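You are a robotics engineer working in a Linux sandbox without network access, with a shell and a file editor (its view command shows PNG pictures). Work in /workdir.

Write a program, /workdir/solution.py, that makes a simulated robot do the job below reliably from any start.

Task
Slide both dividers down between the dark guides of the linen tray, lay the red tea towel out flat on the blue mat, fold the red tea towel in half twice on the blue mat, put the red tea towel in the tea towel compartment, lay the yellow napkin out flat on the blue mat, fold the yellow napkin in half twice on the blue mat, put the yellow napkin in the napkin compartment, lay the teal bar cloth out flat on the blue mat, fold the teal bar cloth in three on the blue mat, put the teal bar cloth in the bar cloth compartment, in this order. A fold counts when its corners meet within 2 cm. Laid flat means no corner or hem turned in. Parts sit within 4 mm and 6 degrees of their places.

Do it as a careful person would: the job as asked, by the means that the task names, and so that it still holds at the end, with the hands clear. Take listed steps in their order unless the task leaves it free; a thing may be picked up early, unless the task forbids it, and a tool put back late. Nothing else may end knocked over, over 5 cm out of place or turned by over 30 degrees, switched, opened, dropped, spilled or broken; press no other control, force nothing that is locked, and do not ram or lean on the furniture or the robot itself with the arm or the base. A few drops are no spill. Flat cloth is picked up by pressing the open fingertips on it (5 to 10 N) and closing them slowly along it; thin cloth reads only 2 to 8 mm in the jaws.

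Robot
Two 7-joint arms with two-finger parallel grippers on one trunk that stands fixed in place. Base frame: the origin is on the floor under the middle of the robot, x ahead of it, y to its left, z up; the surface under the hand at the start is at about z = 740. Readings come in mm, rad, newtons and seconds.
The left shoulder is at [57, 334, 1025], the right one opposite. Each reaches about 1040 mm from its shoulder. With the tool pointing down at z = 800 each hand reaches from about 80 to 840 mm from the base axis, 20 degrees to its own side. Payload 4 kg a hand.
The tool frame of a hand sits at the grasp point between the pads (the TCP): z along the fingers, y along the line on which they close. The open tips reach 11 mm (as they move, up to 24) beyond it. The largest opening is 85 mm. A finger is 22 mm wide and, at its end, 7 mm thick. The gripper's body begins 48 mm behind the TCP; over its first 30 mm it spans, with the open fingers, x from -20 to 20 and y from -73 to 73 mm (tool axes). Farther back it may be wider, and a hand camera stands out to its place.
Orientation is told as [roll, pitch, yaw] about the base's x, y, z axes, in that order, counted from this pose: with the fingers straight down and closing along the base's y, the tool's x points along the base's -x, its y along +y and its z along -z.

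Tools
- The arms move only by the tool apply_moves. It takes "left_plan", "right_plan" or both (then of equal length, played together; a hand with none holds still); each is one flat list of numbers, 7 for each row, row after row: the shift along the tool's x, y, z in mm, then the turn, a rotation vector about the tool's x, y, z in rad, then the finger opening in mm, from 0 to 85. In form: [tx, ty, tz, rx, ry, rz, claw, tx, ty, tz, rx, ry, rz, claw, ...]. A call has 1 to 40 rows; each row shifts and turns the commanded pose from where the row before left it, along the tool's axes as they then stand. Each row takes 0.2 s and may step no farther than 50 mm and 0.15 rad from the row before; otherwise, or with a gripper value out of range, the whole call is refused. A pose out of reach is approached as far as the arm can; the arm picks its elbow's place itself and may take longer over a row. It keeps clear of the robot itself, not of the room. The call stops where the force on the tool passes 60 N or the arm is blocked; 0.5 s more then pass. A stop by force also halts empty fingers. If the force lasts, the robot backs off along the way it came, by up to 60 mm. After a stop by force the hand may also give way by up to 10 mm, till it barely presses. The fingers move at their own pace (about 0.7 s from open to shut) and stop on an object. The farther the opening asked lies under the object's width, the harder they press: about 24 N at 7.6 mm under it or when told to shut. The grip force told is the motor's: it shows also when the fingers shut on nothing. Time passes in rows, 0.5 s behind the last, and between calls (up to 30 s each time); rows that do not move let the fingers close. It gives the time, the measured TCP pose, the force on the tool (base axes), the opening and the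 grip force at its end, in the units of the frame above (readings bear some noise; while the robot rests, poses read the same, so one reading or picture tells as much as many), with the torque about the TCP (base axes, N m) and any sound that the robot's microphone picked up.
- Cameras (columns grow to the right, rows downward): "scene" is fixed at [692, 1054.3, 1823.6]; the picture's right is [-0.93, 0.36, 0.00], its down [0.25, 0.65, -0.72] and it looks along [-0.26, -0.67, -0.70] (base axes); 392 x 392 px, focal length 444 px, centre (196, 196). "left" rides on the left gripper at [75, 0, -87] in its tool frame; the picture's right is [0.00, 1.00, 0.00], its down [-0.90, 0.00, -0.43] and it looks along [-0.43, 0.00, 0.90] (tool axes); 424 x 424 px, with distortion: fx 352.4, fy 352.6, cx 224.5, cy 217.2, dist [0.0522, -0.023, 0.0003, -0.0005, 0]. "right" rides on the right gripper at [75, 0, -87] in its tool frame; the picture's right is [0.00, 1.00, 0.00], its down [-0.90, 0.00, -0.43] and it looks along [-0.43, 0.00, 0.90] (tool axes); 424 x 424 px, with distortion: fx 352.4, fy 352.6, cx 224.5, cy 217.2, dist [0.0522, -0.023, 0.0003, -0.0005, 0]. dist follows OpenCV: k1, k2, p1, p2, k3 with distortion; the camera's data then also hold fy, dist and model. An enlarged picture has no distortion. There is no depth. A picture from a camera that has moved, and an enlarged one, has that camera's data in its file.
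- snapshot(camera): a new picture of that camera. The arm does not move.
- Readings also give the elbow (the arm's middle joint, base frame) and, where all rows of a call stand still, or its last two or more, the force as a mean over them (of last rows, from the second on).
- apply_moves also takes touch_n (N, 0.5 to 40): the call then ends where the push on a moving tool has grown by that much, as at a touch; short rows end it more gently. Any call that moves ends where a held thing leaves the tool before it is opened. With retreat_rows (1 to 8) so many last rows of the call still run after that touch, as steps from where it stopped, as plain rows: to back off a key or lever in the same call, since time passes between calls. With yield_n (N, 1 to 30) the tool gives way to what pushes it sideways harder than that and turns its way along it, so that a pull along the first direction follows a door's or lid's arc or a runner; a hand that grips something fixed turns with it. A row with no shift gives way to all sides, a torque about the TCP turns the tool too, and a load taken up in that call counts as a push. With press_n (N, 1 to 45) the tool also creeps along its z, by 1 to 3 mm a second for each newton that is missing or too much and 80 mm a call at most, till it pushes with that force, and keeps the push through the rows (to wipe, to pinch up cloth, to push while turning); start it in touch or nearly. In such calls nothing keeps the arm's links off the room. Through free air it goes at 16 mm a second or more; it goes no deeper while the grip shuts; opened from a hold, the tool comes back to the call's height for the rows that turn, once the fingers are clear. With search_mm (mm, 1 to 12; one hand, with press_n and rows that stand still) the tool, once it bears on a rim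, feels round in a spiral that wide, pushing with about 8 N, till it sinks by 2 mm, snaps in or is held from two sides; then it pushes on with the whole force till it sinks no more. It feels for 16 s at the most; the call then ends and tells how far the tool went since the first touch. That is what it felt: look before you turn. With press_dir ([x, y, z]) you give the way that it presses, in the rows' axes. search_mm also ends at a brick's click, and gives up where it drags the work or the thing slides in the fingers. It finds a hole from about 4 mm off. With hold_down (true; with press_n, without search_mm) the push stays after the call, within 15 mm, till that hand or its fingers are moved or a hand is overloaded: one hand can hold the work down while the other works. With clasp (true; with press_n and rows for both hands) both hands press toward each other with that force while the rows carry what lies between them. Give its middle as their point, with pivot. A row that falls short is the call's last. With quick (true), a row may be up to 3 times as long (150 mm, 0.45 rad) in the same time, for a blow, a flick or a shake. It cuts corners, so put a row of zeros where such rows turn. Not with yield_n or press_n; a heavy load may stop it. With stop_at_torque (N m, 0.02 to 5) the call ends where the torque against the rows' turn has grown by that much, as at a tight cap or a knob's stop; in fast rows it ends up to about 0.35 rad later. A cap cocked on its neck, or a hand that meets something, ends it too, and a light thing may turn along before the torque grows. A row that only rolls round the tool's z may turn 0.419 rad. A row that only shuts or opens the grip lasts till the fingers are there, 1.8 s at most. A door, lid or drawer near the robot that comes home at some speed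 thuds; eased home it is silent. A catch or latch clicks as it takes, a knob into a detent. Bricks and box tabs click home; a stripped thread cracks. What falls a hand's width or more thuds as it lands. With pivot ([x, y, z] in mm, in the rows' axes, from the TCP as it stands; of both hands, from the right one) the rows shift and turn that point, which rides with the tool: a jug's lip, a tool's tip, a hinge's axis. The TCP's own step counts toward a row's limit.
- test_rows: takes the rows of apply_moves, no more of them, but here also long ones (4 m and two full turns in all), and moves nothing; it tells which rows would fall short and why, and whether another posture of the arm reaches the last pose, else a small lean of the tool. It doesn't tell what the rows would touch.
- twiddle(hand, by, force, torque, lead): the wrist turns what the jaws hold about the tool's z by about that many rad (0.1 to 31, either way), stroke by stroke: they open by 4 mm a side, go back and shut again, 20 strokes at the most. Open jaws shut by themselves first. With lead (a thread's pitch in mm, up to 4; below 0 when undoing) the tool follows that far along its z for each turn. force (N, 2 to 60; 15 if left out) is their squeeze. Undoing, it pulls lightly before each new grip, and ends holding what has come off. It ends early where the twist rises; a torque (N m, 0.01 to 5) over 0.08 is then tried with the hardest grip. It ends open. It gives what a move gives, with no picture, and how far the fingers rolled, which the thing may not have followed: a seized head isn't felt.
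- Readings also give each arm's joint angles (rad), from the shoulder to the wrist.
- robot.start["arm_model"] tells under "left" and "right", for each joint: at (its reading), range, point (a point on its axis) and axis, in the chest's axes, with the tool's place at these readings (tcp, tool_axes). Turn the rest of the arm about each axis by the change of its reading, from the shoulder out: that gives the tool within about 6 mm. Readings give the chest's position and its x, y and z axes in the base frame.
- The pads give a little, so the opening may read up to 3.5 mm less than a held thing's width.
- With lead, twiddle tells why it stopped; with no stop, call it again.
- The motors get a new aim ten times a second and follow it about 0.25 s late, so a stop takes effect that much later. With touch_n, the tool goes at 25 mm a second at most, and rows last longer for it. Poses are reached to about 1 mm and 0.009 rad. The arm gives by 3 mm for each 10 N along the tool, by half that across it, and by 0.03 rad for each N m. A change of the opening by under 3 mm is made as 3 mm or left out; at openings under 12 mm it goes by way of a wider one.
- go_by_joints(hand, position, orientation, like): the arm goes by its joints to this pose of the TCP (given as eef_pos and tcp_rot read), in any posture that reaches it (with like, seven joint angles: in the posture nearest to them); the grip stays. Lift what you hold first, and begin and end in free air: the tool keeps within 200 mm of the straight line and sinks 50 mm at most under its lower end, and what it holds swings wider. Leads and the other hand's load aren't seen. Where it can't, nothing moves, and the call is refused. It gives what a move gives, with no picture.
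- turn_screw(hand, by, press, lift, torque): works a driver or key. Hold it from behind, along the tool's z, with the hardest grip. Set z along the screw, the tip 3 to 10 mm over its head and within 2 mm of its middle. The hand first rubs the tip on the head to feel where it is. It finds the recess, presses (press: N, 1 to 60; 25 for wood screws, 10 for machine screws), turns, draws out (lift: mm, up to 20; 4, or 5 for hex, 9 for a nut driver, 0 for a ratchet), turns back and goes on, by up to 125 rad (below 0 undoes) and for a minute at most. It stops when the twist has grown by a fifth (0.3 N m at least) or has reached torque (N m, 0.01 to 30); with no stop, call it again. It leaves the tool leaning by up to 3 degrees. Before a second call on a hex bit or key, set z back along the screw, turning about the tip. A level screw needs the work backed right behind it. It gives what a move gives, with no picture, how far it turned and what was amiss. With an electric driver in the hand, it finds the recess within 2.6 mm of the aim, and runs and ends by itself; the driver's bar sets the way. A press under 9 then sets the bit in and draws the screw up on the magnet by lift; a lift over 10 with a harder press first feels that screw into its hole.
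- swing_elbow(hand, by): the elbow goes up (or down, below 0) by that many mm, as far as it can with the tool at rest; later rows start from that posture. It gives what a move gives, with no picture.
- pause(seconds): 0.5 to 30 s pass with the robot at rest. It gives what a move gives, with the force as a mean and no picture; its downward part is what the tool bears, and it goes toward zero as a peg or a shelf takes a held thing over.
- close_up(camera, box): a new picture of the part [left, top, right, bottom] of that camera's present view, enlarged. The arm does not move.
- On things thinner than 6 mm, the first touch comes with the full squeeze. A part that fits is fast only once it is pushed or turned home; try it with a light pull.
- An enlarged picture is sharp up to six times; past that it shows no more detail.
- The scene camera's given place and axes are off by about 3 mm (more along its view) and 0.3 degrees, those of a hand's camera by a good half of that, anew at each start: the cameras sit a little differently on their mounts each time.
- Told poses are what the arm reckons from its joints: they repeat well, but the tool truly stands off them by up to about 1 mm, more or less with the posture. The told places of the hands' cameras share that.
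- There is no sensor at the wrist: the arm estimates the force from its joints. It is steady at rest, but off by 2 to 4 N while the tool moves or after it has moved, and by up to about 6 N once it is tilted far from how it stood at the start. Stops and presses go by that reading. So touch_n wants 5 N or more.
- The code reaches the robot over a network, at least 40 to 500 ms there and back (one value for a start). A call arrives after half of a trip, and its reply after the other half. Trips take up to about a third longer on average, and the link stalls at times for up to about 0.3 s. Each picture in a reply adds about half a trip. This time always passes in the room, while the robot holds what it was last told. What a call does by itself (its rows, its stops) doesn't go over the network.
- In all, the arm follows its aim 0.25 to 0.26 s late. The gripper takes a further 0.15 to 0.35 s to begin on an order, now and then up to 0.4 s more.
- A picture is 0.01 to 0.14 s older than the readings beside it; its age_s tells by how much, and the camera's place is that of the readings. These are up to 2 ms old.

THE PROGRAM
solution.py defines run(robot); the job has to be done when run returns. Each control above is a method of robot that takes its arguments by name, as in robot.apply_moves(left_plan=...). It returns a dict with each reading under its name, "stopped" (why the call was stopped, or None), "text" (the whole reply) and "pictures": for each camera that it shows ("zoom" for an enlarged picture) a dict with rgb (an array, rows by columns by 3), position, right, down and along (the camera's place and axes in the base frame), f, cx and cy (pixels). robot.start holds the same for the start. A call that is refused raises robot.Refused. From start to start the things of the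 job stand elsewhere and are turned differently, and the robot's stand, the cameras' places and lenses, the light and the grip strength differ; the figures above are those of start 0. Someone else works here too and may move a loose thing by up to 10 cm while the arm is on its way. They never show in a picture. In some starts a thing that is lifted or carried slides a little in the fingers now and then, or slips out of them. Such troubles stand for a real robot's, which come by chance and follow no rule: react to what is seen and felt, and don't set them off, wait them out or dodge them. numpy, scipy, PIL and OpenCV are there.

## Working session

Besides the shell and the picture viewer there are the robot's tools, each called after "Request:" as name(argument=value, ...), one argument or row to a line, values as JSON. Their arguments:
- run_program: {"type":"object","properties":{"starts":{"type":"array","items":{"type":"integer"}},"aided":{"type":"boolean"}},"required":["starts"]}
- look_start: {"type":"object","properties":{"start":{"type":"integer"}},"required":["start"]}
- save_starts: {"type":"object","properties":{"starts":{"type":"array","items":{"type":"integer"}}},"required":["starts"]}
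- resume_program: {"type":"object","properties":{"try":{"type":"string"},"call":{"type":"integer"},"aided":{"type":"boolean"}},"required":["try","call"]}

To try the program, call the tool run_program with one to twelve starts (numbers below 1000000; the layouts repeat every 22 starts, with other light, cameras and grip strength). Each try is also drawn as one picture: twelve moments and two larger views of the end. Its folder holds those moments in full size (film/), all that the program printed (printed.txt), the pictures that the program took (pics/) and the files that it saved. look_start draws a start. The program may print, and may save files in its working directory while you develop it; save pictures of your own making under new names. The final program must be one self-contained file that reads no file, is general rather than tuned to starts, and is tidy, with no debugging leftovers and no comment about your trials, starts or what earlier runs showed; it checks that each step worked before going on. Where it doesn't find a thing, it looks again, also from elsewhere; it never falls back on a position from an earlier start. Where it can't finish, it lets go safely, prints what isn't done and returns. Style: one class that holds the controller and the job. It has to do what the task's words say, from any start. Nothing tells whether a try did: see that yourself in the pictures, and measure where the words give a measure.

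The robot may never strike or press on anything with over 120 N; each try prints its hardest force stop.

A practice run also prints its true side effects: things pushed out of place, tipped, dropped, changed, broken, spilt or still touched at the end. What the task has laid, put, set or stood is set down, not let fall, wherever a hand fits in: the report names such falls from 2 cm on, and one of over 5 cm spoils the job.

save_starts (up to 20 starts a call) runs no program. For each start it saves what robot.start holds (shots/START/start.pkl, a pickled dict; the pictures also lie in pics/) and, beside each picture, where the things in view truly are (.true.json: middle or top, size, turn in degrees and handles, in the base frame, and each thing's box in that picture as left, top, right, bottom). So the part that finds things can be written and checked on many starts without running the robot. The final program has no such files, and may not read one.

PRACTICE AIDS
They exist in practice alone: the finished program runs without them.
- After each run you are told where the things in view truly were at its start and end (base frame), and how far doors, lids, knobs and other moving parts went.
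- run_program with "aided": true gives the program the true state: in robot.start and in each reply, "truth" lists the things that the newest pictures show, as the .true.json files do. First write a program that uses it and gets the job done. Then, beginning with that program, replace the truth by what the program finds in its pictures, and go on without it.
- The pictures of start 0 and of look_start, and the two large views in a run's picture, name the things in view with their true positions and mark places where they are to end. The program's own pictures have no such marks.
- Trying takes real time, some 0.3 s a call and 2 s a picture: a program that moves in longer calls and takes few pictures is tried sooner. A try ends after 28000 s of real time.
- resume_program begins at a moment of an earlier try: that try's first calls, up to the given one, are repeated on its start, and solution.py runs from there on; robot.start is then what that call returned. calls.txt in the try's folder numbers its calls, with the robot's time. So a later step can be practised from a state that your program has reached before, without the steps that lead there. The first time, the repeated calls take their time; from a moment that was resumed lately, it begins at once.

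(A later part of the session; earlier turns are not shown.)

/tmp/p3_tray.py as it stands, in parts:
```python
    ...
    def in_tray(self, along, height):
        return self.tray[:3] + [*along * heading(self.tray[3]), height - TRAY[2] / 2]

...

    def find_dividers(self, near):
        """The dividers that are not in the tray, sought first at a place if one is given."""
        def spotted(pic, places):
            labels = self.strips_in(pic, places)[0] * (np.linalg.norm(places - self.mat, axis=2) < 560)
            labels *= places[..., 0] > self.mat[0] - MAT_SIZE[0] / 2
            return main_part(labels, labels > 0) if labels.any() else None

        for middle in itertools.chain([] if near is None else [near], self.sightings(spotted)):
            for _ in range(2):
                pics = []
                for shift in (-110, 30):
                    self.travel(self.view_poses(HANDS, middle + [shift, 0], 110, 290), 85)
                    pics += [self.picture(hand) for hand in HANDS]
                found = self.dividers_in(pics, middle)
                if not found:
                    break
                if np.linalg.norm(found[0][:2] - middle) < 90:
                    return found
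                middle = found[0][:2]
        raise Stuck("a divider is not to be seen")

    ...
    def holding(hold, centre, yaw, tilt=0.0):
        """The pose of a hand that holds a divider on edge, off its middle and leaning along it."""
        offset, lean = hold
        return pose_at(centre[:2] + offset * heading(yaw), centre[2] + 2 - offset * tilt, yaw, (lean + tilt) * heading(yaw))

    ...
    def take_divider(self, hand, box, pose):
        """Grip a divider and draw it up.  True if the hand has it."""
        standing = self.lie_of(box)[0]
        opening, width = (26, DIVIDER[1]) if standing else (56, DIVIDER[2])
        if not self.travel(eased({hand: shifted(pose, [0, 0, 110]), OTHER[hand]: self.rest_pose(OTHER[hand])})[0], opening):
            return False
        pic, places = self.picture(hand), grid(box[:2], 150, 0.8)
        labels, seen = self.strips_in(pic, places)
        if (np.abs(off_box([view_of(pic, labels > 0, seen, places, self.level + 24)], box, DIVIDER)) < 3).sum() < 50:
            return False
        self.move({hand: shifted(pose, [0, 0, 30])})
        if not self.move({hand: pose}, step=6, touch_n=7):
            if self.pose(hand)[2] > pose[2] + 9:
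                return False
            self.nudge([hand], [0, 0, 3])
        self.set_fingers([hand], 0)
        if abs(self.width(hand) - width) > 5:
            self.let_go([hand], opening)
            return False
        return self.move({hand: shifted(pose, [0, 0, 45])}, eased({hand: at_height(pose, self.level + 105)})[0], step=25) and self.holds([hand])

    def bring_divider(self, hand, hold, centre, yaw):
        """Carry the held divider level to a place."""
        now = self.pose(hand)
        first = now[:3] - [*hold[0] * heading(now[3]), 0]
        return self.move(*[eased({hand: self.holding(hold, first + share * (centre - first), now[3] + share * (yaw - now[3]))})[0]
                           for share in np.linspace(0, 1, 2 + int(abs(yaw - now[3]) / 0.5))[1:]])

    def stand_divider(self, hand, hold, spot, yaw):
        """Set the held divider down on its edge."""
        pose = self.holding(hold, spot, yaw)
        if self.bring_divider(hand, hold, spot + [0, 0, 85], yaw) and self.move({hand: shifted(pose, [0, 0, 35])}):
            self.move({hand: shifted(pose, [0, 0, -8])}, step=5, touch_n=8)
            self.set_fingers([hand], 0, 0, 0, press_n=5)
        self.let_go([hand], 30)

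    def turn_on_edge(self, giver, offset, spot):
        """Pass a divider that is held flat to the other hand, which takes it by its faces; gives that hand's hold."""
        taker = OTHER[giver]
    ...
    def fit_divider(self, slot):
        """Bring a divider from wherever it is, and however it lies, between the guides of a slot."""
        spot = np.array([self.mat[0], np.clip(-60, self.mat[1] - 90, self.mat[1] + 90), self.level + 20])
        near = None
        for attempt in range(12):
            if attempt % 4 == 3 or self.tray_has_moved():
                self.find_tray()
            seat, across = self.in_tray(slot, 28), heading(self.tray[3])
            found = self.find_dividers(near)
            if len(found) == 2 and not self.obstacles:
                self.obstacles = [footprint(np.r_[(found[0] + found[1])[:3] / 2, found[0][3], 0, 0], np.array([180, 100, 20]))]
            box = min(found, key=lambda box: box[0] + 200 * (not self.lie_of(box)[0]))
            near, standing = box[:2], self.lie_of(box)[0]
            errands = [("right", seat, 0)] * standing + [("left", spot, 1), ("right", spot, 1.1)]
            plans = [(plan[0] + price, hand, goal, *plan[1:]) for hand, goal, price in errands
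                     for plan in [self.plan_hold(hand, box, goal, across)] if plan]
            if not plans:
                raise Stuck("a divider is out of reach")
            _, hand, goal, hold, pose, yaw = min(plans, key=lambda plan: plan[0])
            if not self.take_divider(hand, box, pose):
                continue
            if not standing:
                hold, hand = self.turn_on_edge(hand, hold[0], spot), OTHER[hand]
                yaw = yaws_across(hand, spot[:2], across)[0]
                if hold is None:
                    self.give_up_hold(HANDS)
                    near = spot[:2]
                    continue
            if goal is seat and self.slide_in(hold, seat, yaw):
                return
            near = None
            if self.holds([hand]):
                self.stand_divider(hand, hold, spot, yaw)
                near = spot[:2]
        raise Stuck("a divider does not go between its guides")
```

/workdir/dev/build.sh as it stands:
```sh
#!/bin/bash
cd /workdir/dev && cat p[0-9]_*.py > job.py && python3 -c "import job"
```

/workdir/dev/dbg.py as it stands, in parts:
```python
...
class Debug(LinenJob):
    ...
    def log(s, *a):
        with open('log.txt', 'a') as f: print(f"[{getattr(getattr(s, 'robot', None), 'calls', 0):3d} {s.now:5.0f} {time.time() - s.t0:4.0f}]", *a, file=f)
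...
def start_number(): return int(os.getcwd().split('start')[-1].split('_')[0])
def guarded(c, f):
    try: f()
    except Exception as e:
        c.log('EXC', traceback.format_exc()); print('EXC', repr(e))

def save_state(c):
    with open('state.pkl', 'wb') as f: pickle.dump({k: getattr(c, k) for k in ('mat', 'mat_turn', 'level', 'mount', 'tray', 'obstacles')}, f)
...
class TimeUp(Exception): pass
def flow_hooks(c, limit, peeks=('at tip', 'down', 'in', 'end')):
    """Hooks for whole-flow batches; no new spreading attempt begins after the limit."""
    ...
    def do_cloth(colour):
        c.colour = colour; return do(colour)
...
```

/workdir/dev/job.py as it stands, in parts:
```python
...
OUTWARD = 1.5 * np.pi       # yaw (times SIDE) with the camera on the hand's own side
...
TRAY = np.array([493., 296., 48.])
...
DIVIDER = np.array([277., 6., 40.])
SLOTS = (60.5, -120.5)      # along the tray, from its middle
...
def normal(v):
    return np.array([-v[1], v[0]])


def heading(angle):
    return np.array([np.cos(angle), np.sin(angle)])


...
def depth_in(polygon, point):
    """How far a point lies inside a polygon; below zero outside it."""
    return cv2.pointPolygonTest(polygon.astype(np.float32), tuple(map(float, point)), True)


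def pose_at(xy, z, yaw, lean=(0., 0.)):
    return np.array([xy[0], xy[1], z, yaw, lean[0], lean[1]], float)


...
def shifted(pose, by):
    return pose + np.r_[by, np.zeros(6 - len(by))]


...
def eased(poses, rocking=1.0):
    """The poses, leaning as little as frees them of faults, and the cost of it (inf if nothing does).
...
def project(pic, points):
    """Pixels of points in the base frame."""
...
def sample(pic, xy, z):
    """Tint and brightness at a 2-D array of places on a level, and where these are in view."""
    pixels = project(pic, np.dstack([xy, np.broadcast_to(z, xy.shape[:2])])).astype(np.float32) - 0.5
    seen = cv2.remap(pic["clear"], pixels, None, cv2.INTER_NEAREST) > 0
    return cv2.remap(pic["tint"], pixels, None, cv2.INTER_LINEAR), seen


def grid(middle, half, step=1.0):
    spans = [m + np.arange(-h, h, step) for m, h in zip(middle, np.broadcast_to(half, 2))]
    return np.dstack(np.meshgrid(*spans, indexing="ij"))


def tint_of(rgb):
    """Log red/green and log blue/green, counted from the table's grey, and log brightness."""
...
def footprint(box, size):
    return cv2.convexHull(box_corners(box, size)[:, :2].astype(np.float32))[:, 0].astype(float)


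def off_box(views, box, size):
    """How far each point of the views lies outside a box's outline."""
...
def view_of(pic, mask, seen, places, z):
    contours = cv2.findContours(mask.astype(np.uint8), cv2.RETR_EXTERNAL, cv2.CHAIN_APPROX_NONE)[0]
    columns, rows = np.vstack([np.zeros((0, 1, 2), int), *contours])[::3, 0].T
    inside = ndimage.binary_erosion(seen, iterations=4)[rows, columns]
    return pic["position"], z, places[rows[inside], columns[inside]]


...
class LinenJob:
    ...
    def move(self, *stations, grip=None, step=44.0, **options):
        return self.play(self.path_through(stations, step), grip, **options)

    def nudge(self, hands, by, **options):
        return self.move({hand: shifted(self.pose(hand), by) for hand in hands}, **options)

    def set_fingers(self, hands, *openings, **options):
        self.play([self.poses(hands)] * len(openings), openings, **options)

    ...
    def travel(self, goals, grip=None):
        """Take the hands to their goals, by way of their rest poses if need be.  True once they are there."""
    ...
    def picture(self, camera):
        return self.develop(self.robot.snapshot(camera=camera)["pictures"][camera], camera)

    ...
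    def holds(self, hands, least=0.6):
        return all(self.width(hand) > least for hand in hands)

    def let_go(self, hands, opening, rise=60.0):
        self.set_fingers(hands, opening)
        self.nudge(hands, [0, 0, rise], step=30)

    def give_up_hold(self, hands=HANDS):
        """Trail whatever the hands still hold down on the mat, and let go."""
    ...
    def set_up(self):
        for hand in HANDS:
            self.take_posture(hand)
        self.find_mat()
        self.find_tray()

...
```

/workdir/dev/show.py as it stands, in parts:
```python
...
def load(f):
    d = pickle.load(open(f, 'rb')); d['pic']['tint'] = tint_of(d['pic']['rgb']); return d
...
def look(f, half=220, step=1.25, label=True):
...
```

```bash
cd /workdir; ls runs/063_start114 runs/063_start114/film | head -70; python3 - <<'EOF'
import pickle, glob
for d in ('063_start114', '062_start100', '062_start101'):
    fs = sorted(glob.glob(f'runs/{d}/shot*.pkl'))
    last = None
    for f in fs:
        S = pickle.load(open(f, 'rb'))
        T = [(t['name'], t.get('centre'), t.get('size'), t.get('yaw'), {k: v for k, v in t.items() if k not in ('name', 'centre', 'size', 'yaw', 'box')}) for t in S['truth'] or [] if 'divider' in t['name'] and 'rest' not in t['name']]
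        s = str(T)
        if s != last: print(f.split('/', 1)[1], s[:330])
        last = s
EOF
```

```text
runs/063_start114:
calls.txt
film
film.png
log.txt
pics
printed.txt
shot001_find_mat.pkl
shot002_find_mat.pkl
shot003_find_mat.pkl
shot004_find_mat.pkl
shot005_find_mat.pkl
shot006_find_mat.pkl
shot007_find_mat.pkl
shot008_find_mat.pkl
shot009_find_mat.pkl
shot010_find_mat.pkl
shot011_find_mat.pkl
shot012_.pkl
shot013_tray_at.pkl
shot014_tray_at.pkl
shot015_.pkl
shot016_tray_has_moved.pkl
shot017_fit_divider.pkl
shot018_fit_divider.pkl
shot019_fit_divider.pkl
shot020_fit_divider.pkl
shot021_fit_divider.pkl
shot022_take_divider.pkl
shot023_tray_has_moved.pkl
shot024_fit_divider.pkl
shot025_fit_divider.pkl
shot026_fit_divider.pkl
shot027_fit_divider.pkl
shot028_fit_divider.pkl
shot029_take_divider.pkl
shot030_tray_has_moved.pkl
shot031_tray_has_moved.pkl
shot032_fit_divider.pkl
shot033_fit_divider.pkl
shot034_fit_divider.pkl
shot035_fit_divider.pkl
shot036_take_divider.pkl
shot037_tray_has_moved.pkl
shot038_tray_has_moved.pkl
shot039_fit_divider.pkl
shot040_fit_divider.pkl
shot041_fit_divider.pkl
shot042_fit_divider.pkl
shot043_fit_divider.pkl
shot044_fit_divider.pkl
shot045_fit_divider.pkl
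shot046_fit_divider.pkl
shot047_fit_divider.pkl
shot048_fit_divider.pkl
shot049_fit_divider.pkl
shot050_fit_divider.pkl
shot051_fit_divider.pkl
shot052_fit_divider.pkl
shot053_fit_divider.pkl
shot054_fit_divider.pkl
shot055_fit_divider.pkl
shot056_fit_divider.pkl
shot057_fit_divider.pkl
solution.py

runs/063_start114/film:
00_0s.png
01_31s.png
02_47s.png
063_start114/shot001_find_mat.pkl [('bamboo divider', [699.0, -155.0, 766.0], [277.0, 6.0, 40.0], -109.0, {'tilt': 0, 'foot_top_z': [746.0, 786.0]}), ('bamboo divider', [747.0, -171.0, 766.0], [277.0, 6.0, 40.0], -109.0, {'tilt': 0, 'foot_top_z': [746.0, 786.0]})]
063_start114/shot023_tray_has_moved.pkl [('bamboo divider', [613.0, -505.0, 772.0], [277.0, 6.0, 40.0], 94.0, {'tilt': 90, 'foot_top_z': [748.0, 795.0]}), ('bamboo divider', [748.0, -171.0, 766.0], [277.0, 6.0, 40.0], -109.0, {'tilt': 0, 'foot_top_z': [746.0, 786.0]})]
063_start114/shot030_tray_has_moved.pkl [('bamboo divider', [613.0, -505.0, 772.0], [277.0, 6.0, 40.0], 94.0, {'tilt': 90, 'foot_top_z': [748.0, 795.0]}), ('bamboo divider', [586.0, -513.0, 830.0], [277.0, 6.0, 40.0], -90.0, {'tilt': 4, 'foot_top_z': [800.0, 860.0]})]
063_start114/shot031_tray_has_moved.pkl [('bamboo divider', [615.0, -505.0, 772.0], [277.0, 6.0, 40.0], 92.0, {'tilt': 90, 'foot_top_z': [748.0, 795.0]}), ('bamboo divider', [440.0, -59.0, 762.0], [277.0, 6.0, 40.0], -90.0, {'tilt': 0, 'foot_top_z': [742.0, 782.0]})]
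063_start114/shot037_tray_has_moved.pkl [('bamboo divider', [615.0, -505.0, 772.0], [277.0, 6.0, 40.0], 92.0, {'tilt': 90, 'foot_top_z': [748.0, 795.0]}), ('bamboo divider', [585.0, -513.0, 829.0], [277.0, 6.0, 40.0], 90.0, {'tilt': 4, 'foot_top_z': [800.0, 858.0]})]
063_start114/shot038_tray_has_moved.pkl [('bamboo divider', [625.0, -505.0, 771.0], [277.0, 6.0, 40.0], 91.0, {'tilt': 90, 'foot_top_z': [748.0, 794.0]}), ('bamboo divider', [585.0, -508.0, 768.0], [277.0, 6.0, 40.0], 90.0, {'tilt': 0, 'foot_top_z': [748.0, 788.0]})]
062_start100/shot001_find_mat.pkl [('bamboo divider', [672.0, -78.0, 766.0], [277.0, 6.0, 40.0], -89.0, {'tilt': 0, 'foot_top_z': [746.0, 786.0]}), ('bamboo divider', [722.0, -77.0, 766.0], [277.0, 6.0, 40.0], -89.0, {'tilt': 0, 'foot_top_z': [746.0, 786.0]})]
062_start100/shot023_tray_has_moved.pkl [('bamboo divider', [586.0, -414.0, 831.0], [277.0, 6.0, 40.0], 90.0, {'tilt': 4, 'foot_top_z': [802.0, 860.0]}), ('bamboo divider', [722.0, -77.0, 766.0], [277.0, 6.0, 40.0], -89.0, {'tilt': 0, 'foot_top_z': [746.0, 786.0]})]
062_start100/shot024_tray_has_moved.pkl [('bamboo divider', [441.0, -60.0, 762.0], [277.0, 6.0, 40.0], 90.0, {'tilt': 0, 'foot_top_z': [742.0, 782.0]}), ('bamboo divider', [722.0, -77.0, 766.0], [277.0, 6.0, 40.0], -89.0, {'tilt': 0, 'foot_top_z': [746.0, 786.0]})]
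062_start100/shot030_tray_has_moved.pkl [('bamboo divider', [587.0, -416.0, 831.0], [277.0, 6.0, 40.0], -90.0, {'tilt': 4, 'foot_top_z': [801.0, 860.0]}), ('bamboo divider', [722.0, -77.0, 766.0], [277.0, 6.0, 40.0], -89.0, {'tilt': 0, 'foot_top_z': [746.0, 786.0]})]
062_start100/shot031_tray_has_moved.pkl [('bamboo divider', [587.0, -407.0, 768.0], [277.0, 6.0, 40.0], -90.0, {'tilt': 0, 'foot_top_z': [748.0, 788.0]}), ('bamboo divider', [722.0, -77.0, 766.0], [277.0, 6.0, 40.0], -89.0, {'tilt': 0, 'foot_top_z': [746.0, 786.0]})]
062_start100/shot038_tray_has_moved.pkl [('bamboo divider', [587.0, -407.0, 768.0], [277.0, 6.0, 40.0], -90.0, {'tilt': 0, 'foot_top_z': [748.0, 788.0]}), ('bamboo divider', [407.0, -416.0, 830.0], [277.0, 6.0, 40.0], -90.0, {'tilt': 4, 'foot_top_z': [800.0, 860.0]})]
062_start100/shot039_tray_has_moved.pkl [('bamboo divider', [587.0, -406.0, 768.0], [277.0, 6.0, 40.0], -90.0, {'tilt': 0, 'foot_top_z': [748.0, 788.0]}), ('bamboo divider', [441.0, -59.0, 762.0], [277.0, 6.0, 40.0], -90.0, {'tilt': 0, 'foot_top_z': [742.0, 782.0]})]
062_start100/shot045_tray_has_moved.pkl [('bamboo divider', [587.0, -406.0, 768.0], [277.0, 6.0, 40.0], -90.0, {'tilt': 0, 'foot_top_z': [748.0, 788.0]}), ('bamboo divider', [406.0, -414.0, 830.0], [277.0, 6.0, 40.0], 90.0, {'tilt': 4, 'foot_top_z': [802.0, 859.0]})]
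062_start100/shot046_tray_has_moved.pkl [('bamboo divider', [587.0, -406.0, 768.0], [277.0, 6.0, 40.0], -90.0, {'tilt': 0, 'foot_top_z': [748.0, 788.0]}), ('bamboo divider', [438.0, -346.0, 776.0], [277.0, 6.0, 40.0], 89.0, {'tilt': 90, 'foot_top_z': [748.0, 805.0]})]
062_start101/shot001_find_mat.pkl [('bamboo divider', [725.0, -168.0, 766.0], [277.0, 6.0, 40.0], -80.0, {'tilt': 0, 'foot_top_z': [746.0, 786.0]}), ('bamboo divider', [774.0, -160.0, 766.0], [277.0, 6.0, 40.0], -80.0, {'tilt': 0, 'foot_top_z': [746.0, 786.0]})]
062_start101/shot023_tray_has_moved.pkl [('bamboo divider', [587.0, -516.0, 831.0], [277.0, 6.0, 40.0], 90.0, {'tilt': 3, 'foot_top_z': [802.0, 859.0]}), ('bamboo divider', [774.0, -160.0, 766.0], [277.0, 6.0, 40.0], -80.0, {'tilt': 0, 'foot_top_z': [746.0, 786.0]})]
062_start101/shot024_tray_has_moved.pkl [('bamboo divider', [441.0, -60.0, 762.0], [277.0, 6.0, 40.0], 90.0, {'tilt': 0, 'foot_top_z': [742.0, 782.0]}), ('bamboo divider', [774.0, -160.0, 766.0], [277.0, 6.0, 40.0], -80.0, {'tilt': 0, 'foot_top_z': [746.0, 786.0]})]
062_start101/shot030_tray_has_moved.pkl [('bamboo divider', [522.0, -319.0, 762.0], [277.0, 6.0, 40.0], -14.0, {'tilt': 0, 'foot_top_z': [742.0, 782.0]}), ('bamboo divider', [774.0, -160.0, 766.0], [277.0, 6.0, 40.0], -80.0, {'tilt': 0, 'foot_top_z': [746.0, 786.0]})]
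062_start101/shot037_fit_divider.pkl [('bamboo divider', [521.0, -300.0, 745.0], [277.0, 6.0, 40.0], -17.0, {'tilt': 90, 'foot_top_z': [742.0, 748.0]}), ('bamboo divider', [774.0, -160.0, 766.0], [277.0, 6.0, 40.0], -80.0, {'tilt': 0, 'foot_top_z': [746.0, 786.0]})]
062_start101/shot048_tray_has_moved.pkl [('bamboo divider', [440.0, -60.0, 762.0], [277.0, 6.0, 40.0], -90.0, {'tilt': 0, 'foot_top_z': [742.0, 782.0]}), ('bamboo divider', [774.0, -160.0, 766.0], [277.0, 6.0, 40.0], -80.0, {'tilt': 0, 'foot_top_z': [746.0, 786.0]})]
062_start101/shot054_tray_has_moved.pkl [('bamboo divider', [586.0, -517.0, 831.0], [277.0, 6.0, 40.0], 90.0, {'tilt': 4, 'foot_top_z': [801.0, 860.0]}), ('bamboo divider', [774.0, -160.0, 766.0], [277.0, 6.0, 40.0], -80.0, {'tilt': 0, 'foot_top_z': [746.0, 786.0]})]
062_start101/shot055_tray_has_moved.pkl [('bamboo divider', [607.0, -523.0, 772.0], [277.0, 6.0, 40.0], 91.0, {'tilt': 90, 'foot_top_z': [748.0, 797.0]}), ('bamboo divider', [774.0, -160.0, 766.0], [277.0, 6.0, 40.0], -80.0, {'tilt': 0, 'foot_top_z': [746.0, 786.0]})]
062_start101/shot062_tray_has_moved.pkl [('bamboo divider', [607.0, -523.0, 772.0], [277.0, 6.0, 40.0], 91.0, {'tilt': 90, 'foot_top_z': [748.0, 797.0]}), ('bamboo divider', [585.0, -517.0, 830.0], [277.0, 6.0, 40.0], 90.0, {'tilt': 4, 'foot_top_z': [801.0, 858.0]})]
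062_start101/shot063_tray_has_moved.pkl [('bamboo divider', [612.0, -523.0, 772.0], [277.0, 6.0, 40.0], 90.0, {'tilt': 90, 'foot_top_z': [748.0, 797.0]}), ('bamboo divider', [586.0, -508.0, 768.0], [277.0, 6.0, 40.0], 90.0, {'tilt': 0, 'foot_top_z': [748.0, 788.0]})]
```

```bash
cd /workdir; python3 - <<'EOF'
import pickle, glob, numpy as np, cv2, sys
sys.path.insert(0, 'dev')
from job import *
ims = []
for d, n in (('063_start114', 23), ('062_start100', 46), ('062_start101', 55)):
    f = glob.glob(f'runs/{d}/shot{n:03d}*.pkl')[0]; S = pickle.load(open(f, 'rb')); pic = S['pic']
    u = project(pic, np.array([S['mat'][0] + 85, S['mat'][1] - 420, 780.])).astype(int)
    im = pic['rgb'][max(u[1] - 60, 0):u[1] + 60, u[0] - 70:u[0] + 70]; ims.append(cv2.resize(im, (560, 480), interpolation=cv2.INTER_CUBIC))
best = []
for f in sorted(glob.glob('runs/063_start114/shot0[45]*.pkl')):
    S = pickle.load(open(f, 'rb')); pic = S['pic']; u = project(pic, np.array([625, -505, 771.]))
    if pic['camera'] != 'scene': best.append((np.abs(u - 212).max(), f, pic['rgb']))
best.sort(key=lambda x: x[0]); print([b[:2] for b in best[:3]])
row2 = [cv2.resize(b[2], (560, 560)) for b in best[:3]]
cv2.imwrite('dev/v.png', np.clip(np.vstack([np.hstack(ims), np.hstack(row2)]) * 1.3, 0, 255).astype(np.uint8)[..., ::-1])
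EOF
grep -n "left the\|thud" runs/062_start100/log.txt runs/062_start101/log.txt | cut -c1-250; sed -n 121,175p runs/062_start100/log.txt | cut -c1-170 | tail -32
```

```text
[(np.float64(66.37044672471916), 'runs/063_start114/shot042_fit_divider.pkl'), (np.float64(196.93656193387238), 'runs/063_start114/shot051_fit_divider.pkl'), (np.float64(223.8136519673169), 'runs/063_start114/shot043_fit_divider.pkl')]
runs/062_start100/log.txt:155:[150   238  354]     . apply 9  r[ 424 -232  871] w0.0 F[-0.8 -0.3  0.1] j[ 0.5  0.4  0.3  2.  -0.1  0.8 -1.7] stopped in row 5 (right hand): the held thing left the tool; the commanded pose is now the measured one
runs/062_start101/log.txt:62:[ 69   129  164]     . apply 28  r[ 534 -356  877] w0.0 F[ 1.1  1.4 -1.4] j[-0.1  0.6 -0.1  1.7  0.1  0.9 -0.5] heard: thud stopped in row 19 (right hand): the held thing left the tool; the commanded pose is now the measu
runs/062_start101/log.txt:75:[ 83   148  191]     . apply 4  r[ 522 -320  871] w0.0 F[ 0.7 -0.3 -1. ] j[-0.1  0.6 -0.2  1.7  0.1  0.9 -0.4] stopped in row 4 (right hand): the held thing left the tool; the commanded pose is now the measured one
runs/062_start101/log.txt:128:[135   251  346]     . apply 5 {'touch_n': 8} r[ 586 -513  833] w0.0 F[-0.1  1.8 -0.8] j[-0.7  0.9 -0.8  1.4  0.8  1.1 -1.8] stopped in row 5 (right hand): the held thing left the tool; the commanded pose is now the meas
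[141   228  338] > tray_has_moved
[142   228  338] < tray_has_moved False
[143   230  341]     . apply 5 {'touch_n': 8} r[ 405 -414  833] w6.0 F[-0.6  0.2 -0.2] j[ 0.1  0.4  0.3  2.1 -0.1  0.6 -1.2]
[144   230  342]     . apply 1  r[ 406 -412  834] w6.0 F[-1.   0.5 -0.5] j[ 0.1  0.4  0.3  2.1 -0.1  0.6 -1.2]
[145   231  343]     . apply 1  r[ 406 -411  834] w6.0 F[-1.  -1.2 -0.7] j[ 0.1  0.4  0.3  2.1 -0.1  0.6 -1.2]
[146   232  345]     . apply 1  r[ 406 -410  833] w6.0 F[-0.9 -4.8  0.7] j[ 0.1  0.4  0.3  2.1 -0.1  0.6 -1.2]
[147   234  348]     . apply 11 {'touch_n': 9} r[ 406 -411  814] w6.0 F[-0.8  1.3  1.3] j[-0.   0.5  0.3  2.1 -0.2  0.5 -1.1] stopped in row 7 (right hand): the force on 
[148   235  350]     . apply 3 {'press_n': 8} r[ 406 -412  814] w6.0 F[-2.2  1.9  8. ] j[-0.   0.5  0.2  2.1 -0.2  0.5 -1.1]
[149   237  352]     . apply 3  r[ 405 -412  871] w6.0 F[-1.4  0.  -0.6] j[-0.   0.4  0.3  2.1 -0.2  0.7 -1.2]
[149   237  352] < slide_in False
[149   237  352] > stand_divider right [0, 0] [440.69 -60.   762.  ] -4.71
[150   238  354]     . apply 9  r[ 424 -232  871] w0.0 F[-0.8 -0.3  0.1] j[ 0.5  0.4  0.3  2.  -0.1  0.8 -1.7] stopped in row 5 (right hand): the held thing left the tool
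[151   239  355]     . apply 1  r[ 424 -232  871] w29.9 F[-0.8  0.  -0.1] j[ 0.5  0.4  0.3  2.  -0.1  0.8 -1.7]
[152   240  356]     . apply 2  r[ 424 -232  931] w29.9 F[-0.9  0.3 -0.6] j[ 0.5  0.3  0.3  1.9 -0.1  0.9 -1.7]
[152   240  356] > tray_has_moved
[153   240  358] < tray_has_moved False
[154   244  361]     . apply 9  l[ 331   51 1056] w84.8 F[-1.5  0.5 -1.2] j[ 0.   0.4 -1.   1.6  0.3  1.4 -2.7] r[ 331 -170 1057] w85.3 F[ 0.6 -0.1  0.4] j[ 0.7  0.   0.2
[157   246  366]     . apply 4  l[ 470   49 1057] w84.8 F[-1.4 -0.2 -1.7] j[ 0.1  0.6 -0.9  1.2  0.5  1.5 -2.6] r[ 470 -169 1056] w85.3 F[-0.6  0.   0.3] j[ 0.6  0.3  0.3
[159   246  367] > dividers_in <pic> [440.69 -60.  ]
[159   246  368] < dividers_in []
[161   250  372]     . apply 8  l[ 298  336 1057] w84.8 F[-0.8  1.1 -1.8] j[-0.9 -0.2 -0.7  2.  -0.1  1.3 -1.3] r[ 298  115 1058] w85.3 F[-0.1  1.4 -0.5] j[ 1.1  0.5  0.1
[164   252  376]     . apply 4  l[ 435  337 1057] w84.8 F[-0.7  0.5 -0.8] j[-0.7  0.3 -0.8  1.6  0.2  1.4 -1.8] r[ 434  118 1056] w85.3 F[-0.8 -1.3  1.1] j[ 0.9  0.7  0.1
[166   252  378] > dividers_in <pic> [406.07 226.3 ]
[166   252  378] < dividers_in []
[167   256  381]     . apply 7  l[ 435  337 1056] w84.8 F[-2.1 -0.1 -2.2] j[-0.7  0.3 -0.8  1.6  0.2  1.3 -1.8] r[ 620  -92 1096] w85.3 F[-0.6  0.9  1. ] j[ 0.4  0.8  0.2
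[169   258  385]     . apply 5  l[ 620  379 1097] w84.8 F[ 0.6 -0.9 -0.9] j[-0.3  0.7 -0.7  0.8  0.5  1.8 -1.7] r[ 620  -92 1095] w85.3 F[-0.7  1.3  1. ] j[ 0.4  0.8  0.2
[171   262  389]     . apply 8  l[ 620  379 1096] w84.8 F[-1.5 -0.3 -0.3] j[-0.3  0.7 -0.7  0.8  0.4  1.8 -1.7] r[ 621 -429 1098] w85.3 F[ 0.5 -0.3  0.8] j[-0.1  0.7  0.2
[173   264  394]     . apply 5  l[ 620  170 1097] w84.8 F[-0.9 -0.7 -1.5] j[ 0.1  0.8 -0.7  0.6  0.5  1.8 -2. ] r[ 621 -429 1098] w85.3 F[ 0.4 -0.4  0.8] j[-0.1  0.7  0.2
[175   268  398]     . apply 10  l[ 620  608 1097] w84.8 F[-0.3 -1.  -0.9] j[-0.6  0.9 -0.7  0.4  0.5  1.8 -1.3] r[ 621 -431 1098] w85.3 F[0.9 0.5 0.6] j[-0.1  0.7  0.2  
[177   271  404]     . apply 10  l[ 620  609 1096] w84.8 F[-0.1 -0.3  0.3] j[-0.6  0.9 -0.7  0.4  0.5  1.8 -1.3] r[ 382  -90 1096] w85.3 F[-1.  -0.4  0.1] j[ 0.6  0.2  0.
[179   274  408]     . apply 8  l[ 380  380 1096] w84.8 F[ 0.3  1.6 -2.2] j[-1.   0.1 -0.9  1.7  0.1  1.4 -1.5] r[ 382  -90 1096] w85.3 F[-1.4  0.1 -0.3] j[ 0.6  0.2  0. 
[181   277  412]     . apply 8  l[ 380  379 1096] w84.8 F[ 0.1 -0.9 -1.6] j[-1.   0.1 -0.9  1.6  0.1  1.4 -1.5] r[ 379 -429 1098] w85.3 F[-0.9  0.5  0.9] j[ 0.1  0.   0.4
```

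View /workdir/dev/v.png

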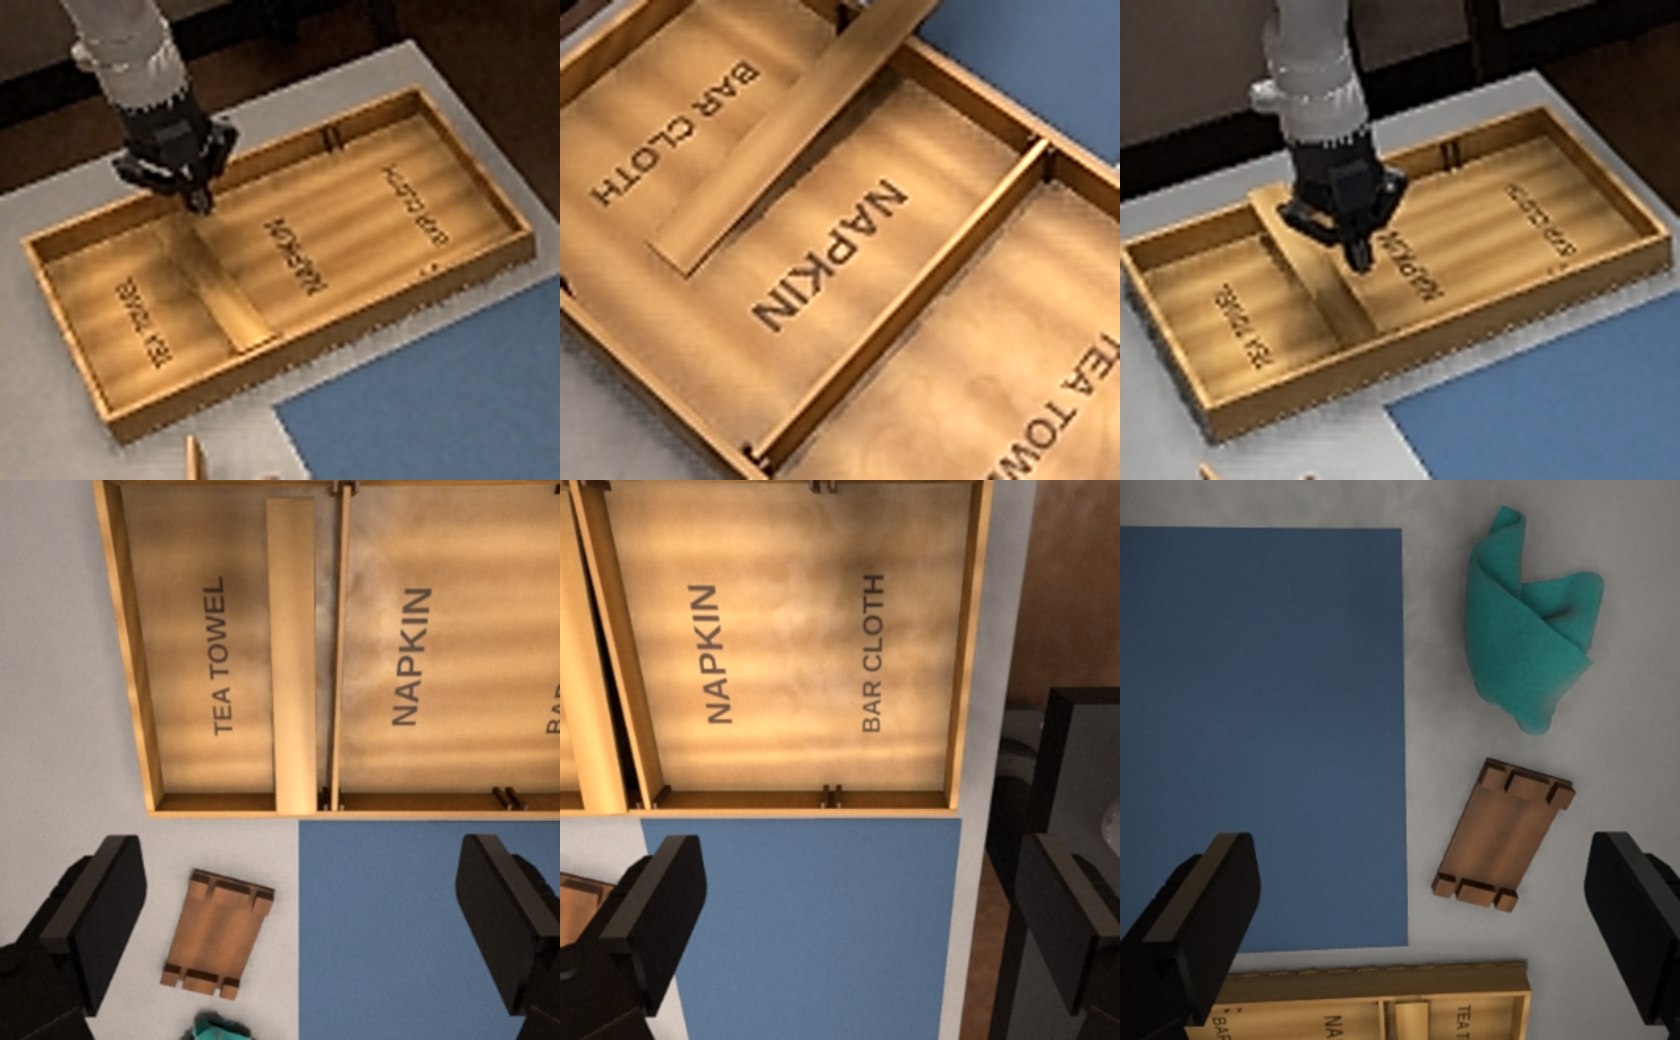

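```bash
cd /workdir/dev; cat > fallen.py <<'EOF'
import pickle, glob, sys
from job import *
print(cv2.__version__, hasattr(cv2, 'createLineSegmentDetector'))
ims = []
for d, first, P in (('063_start114', 39, [625, -505, 771.]), ('062_start100', 46, [438, -346, 776.]), ('062_start101', 64, [612, -523, 772.])):
    for f in sorted(glob.glob(f'../runs/{d}/shot*.pkl')):
        if int(f.split('shot')[1][:3]) < first: continue
        S = pickle.load(open(f, 'rb')); pic = S['pic']; u = project(pic, np.array(P))
        if pic['camera'] == 'scene' or np.abs(u - 212).max() > 200: continue
        print(f, pic['position'].round())
        pic['tint'] = tint_of(pic['rgb']); places = grid(S['mat'] + [85, -420], (280, 220))
        tint, seen = sample(pic, places, 766)
        light = cv2.GaussianBlur(tint[..., 2], (0, 0), 0.8)
        g = np.clip(128 + (light - np.median(light[seen])) * 200, 0, 255).astype(np.uint8)
        lines = cv2.createLineSegmentDetector(cv2.LSD_REFINE_STD, 0.8, 0.6, 1.0).detect(g)[0][:, 0]
        im = cv2.cvtColor(g, cv2.COLOR_GRAY2RGB)
        for l in lines:
            if np.hypot(*(l[2:] - l[:2])) > 30: cv2.line(im, tuple(l[:2].astype(int)), tuple(l[2:].astype(int)), (255, 0, 0), 1)
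        ims.append(im)
while len(ims) % 4: ims.append(0 * ims[0])
cv2.imwrite('v.png', np.vstack([np.hstack(ims[k:k + 4]) for k in range(0, len(ims), 4)])[..., ::-1])
EOF
python3 fallen.py
```

```text
4.12.0 True
../runs/063_start114/shot042_fit_divider.pkl [ 623. -608. 1189.]
../runs/063_start114/shot051_fit_divider.pkl [ 380. -608. 1189.]
../runs/062_start100/shot047_fit_divider.pkl [ 332.  127. 1143.]
../runs/062_start100/shot049_fit_divider.pkl [ 470.  124. 1145.]
../runs/062_start100/shot058_fit_divider.pkl [ 623. -504. 1184.]
../runs/062_start100/shot063_fit_divider.pkl [ 381. -503. 1185.]
../runs/062_start101/shot067_fit_divider.pkl [ 620. -604. 1184.]
../runs/062_start101/shot072_fit_divider.pkl [ 382. -603. 1183.]
```

View /workdir/dev/v.png

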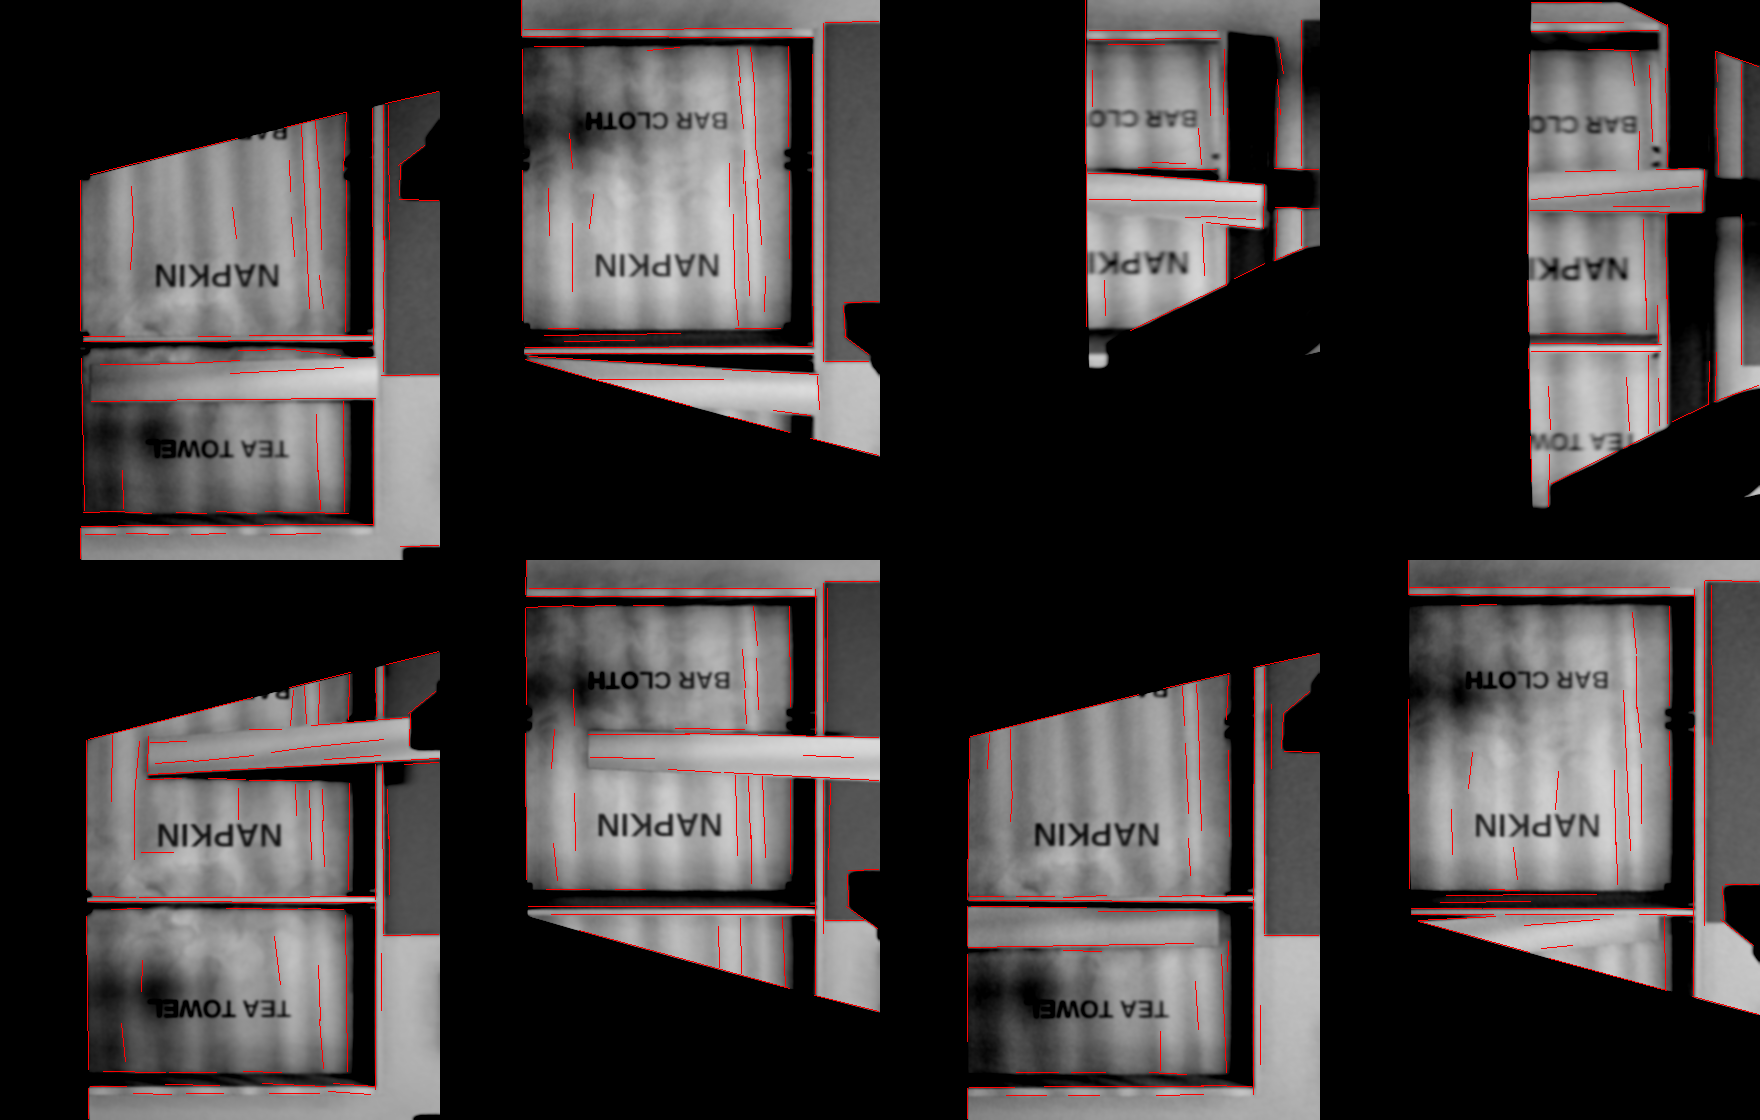

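```bash
cd /workdir/dev; python3 - <<'EOF'
def sub(path, old, new):
    s = open(path).read(); assert s.count(old) == 1, (path, old, s.count(old)); open(path, 'w').write(s.replace(old, new))
sub('p3_tray.py', '''    def find_dividers(self, near):''', '''    def tray_views(self):
        pics = []
        for shift in (-130, 0, 130):
            self.travel(eased({"right": pose_at(self.tray[:2] + [shift, 20], self.level + 330, -OUTWARD)})[0], 85)
            pics.append(self.picture("right"))
        return pics

    def dividers_in_tray(self):
        return []

    def find_dividers(self, near):''')
sub('p3_tray.py', '''        if (np.abs(off_box([view_of(pic, labels > 0, seen, places, self.level + 24)], box, DIVIDER)) < 3).sum() < 50:
            return False''', '''        outlined = (np.abs(off_box([view_of(pic, labels > 0, seen, places, self.level + 24)], box, DIVIDER)) < 3).sum()
        if outlined < 50 and depth_in(footprint(self.tray, TRAY), box[:2]) < 0:
            return False''')
sub('p3_tray.py', '''        near = None
        for attempt in range(12):''', '''        near, lost = None, False
        for attempt in range(12):''')
sub('p3_tray.py', '''            found = self.find_dividers(near)
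''', '''            found = lost and self.dividers_in_tray() or self.find_dividers(near)
''')
sub('p3_tray.py', '''            if not self.take_divider(hand, box, pose):
                continue
''', '''            if not self.take_divider(hand, box, pose):
                lost = depth_in(footprint(self.tray, TRAY), near) > -60 and attempt % 3 != 0
                continue
''')
sub('p3_tray.py', '''                    near = spot[:2]
                    continue
''', '''                    near, lost = spot[:2], False
                    continue
''')
sub('p3_tray.py', '''            near = None
            if self.holds([hand]):
                self.stand_divider(hand, hold, spot, yaw)
                near = spot[:2]
''', '''            lost = not (self.holds([hand]) and self.stand_divider(hand, hold, spot, yaw))
            near = None if lost else spot[:2]
''')
sub('p3_tray.py', '''        """Set the held divider down on its edge."""
        pose = self.holding(hold, spot, yaw)
        if self.bring_divider(hand, hold, spot + [0, 0, 85], yaw) and self.move({hand: shifted(pose, [0, 0, 35])}):
''', '''        """Set the held divider down on its edge.  True if it was brought there."""
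        pose = self.holding(hold, spot, yaw)
        brought = self.bring_divider(hand, hold, spot + [0, 0, 85], yaw) and self.move({hand: shifted(pose, [0, 0, 35])})
        if brought:
''')
sub('p3_tray.py', '''        self.let_go([hand], 30)

''', '''        self.let_go([hand], 30)
        return brought

''')
EOF
./build.sh; cat >> dbg.py <<'EOF'

def drop_test(c, n, by_truth=True):
    """Let one divider fall into the tray on purpose, to practise getting it out."""
    rng = np.random.default_rng(n); inner, look, state = c.slide_in, c.dividers_in_tray, dict(calls=0)
    def views(tag):
        c.stack.append(tag); c.tray_views()
        for shift, yaw in ((-40, -OUTWARD), (40, np.pi - OUTWARD)):
            c.travel(eased({"right": pose_at(c.tray[:2] + [0, shift], c.level + 400, yaw)})[0], 85); c.picture("right")
        c.stack.pop()
    def slide_in(hold, seat, yaw):
        state['calls'] += 1
        if state['calls'] != 1 + n % 2: return inner(hold, seat, yaw)
        off = np.r_[rng.uniform(-25, 25), [0, 5, -8, 25, 60, 12][n // 2 % 6], 85]
        c.bring_divider('right', hold, seat + off, yaw + rng.normal(0, 0.06)); c.set_fingers(['right'], 9, 9, 30); c.nudge(['right'], [0, 0, 50]); c.grip['right'] = 0; c.set_fingers(['right'], 0)
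        return False
    def dividers_in_tray():
        if by_truth: views('fallen')
        found = look(); box = None
        for t in c.truth:
            if t['name'] == 'bamboo divider' and depth_in(footprint(c.tray, TRAY), t['centre'][:2]) > 0 and (t['tilt'] > 10 or min(abs(t['centre'][0] - c.in_tray(s, 0)[0]) for s in SLOTS) > 4 or t['centre'][2] > 771):
                yaw = np.radians(t['yaw']); way = np.sign(heading(yaw) @ (np.array(t['centre'][:2]) - c.tray[:2]))
                box = np.r_[t['centre'], yaw, -way * np.arcsin(max(np.ptp(t['foot_top_z']) - (6 if t['tilt'] > 45 else 40), 0) / 277), np.pi / 2 * (t['tilt'] > 45)]
                c.log('RES fallen', t)
        c.log('RES found', found, 'true', box); save_state(c)
        return ([] if box is None else [box]) if by_truth else found
    if by_truth: views('empty')
    c.slide_in, c.dividers_in_tray = slide_in, dividers_in_tray
EOF
cat > ../solution.py <<'EOF'
import sys; sys.path.insert(0, '/workdir/dev')
from dbg import *
def run(robot):
    n = start_number(); c = Debug(robot); flow_hooks(c, 760, peeks=('at tip', 'down', 'lift', 'in', 'end'))
    c.variant = dict(rock2=[0.05, 0.1][n // 2 % 2])
    def go():
        c.set_up(); drop_test(c, n)
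        try:
            for slot in SLOTS: c.fit_divider(slot)
        except Stuck as e: c.log('RES stuck', e); c.give_up_hold()
        save_state(c)
        try:
            for k in range(2): c.do_cloth(['red', 'yellow'][(n + k) % 2])
        except TimeUp: c.log('RES time up')
    guarded(c, go)
EOF
cat sum.sh
```

```text
#!/bin/bash
# sum.sh RUN starts...
r=$1; shift
for n in "$@"; do echo "=== $n"; grep -E "RES (choice|stage|put|held|time)|< (hang_up|take_tip False|hand_over False|lay_out False|choose_corner None)|trace_hem|> (do_cloth|give_up)|PK .* (at tip|down)|left the tool|EXC|REFUSED" /workdir/runs/${r}_start$n/log.txt | sed -e 's/spot: \[[^]]*\], //' -e 's/yaw: [-0-9.]*, //' | awk '/at tip|lay_out down/{sub(/\(0\.[0-9]+.*/,"")} /left the tool/{$0=substr($0,1,16) " LEFT THE TOOL"} {print}' | awk '/do_cloth/{p=1} p' | sed -E 's/^\[ *([0-9]+) +([0-9]+) +[0-9]+\]/\1 \2/' | cut -c1-170; done
```

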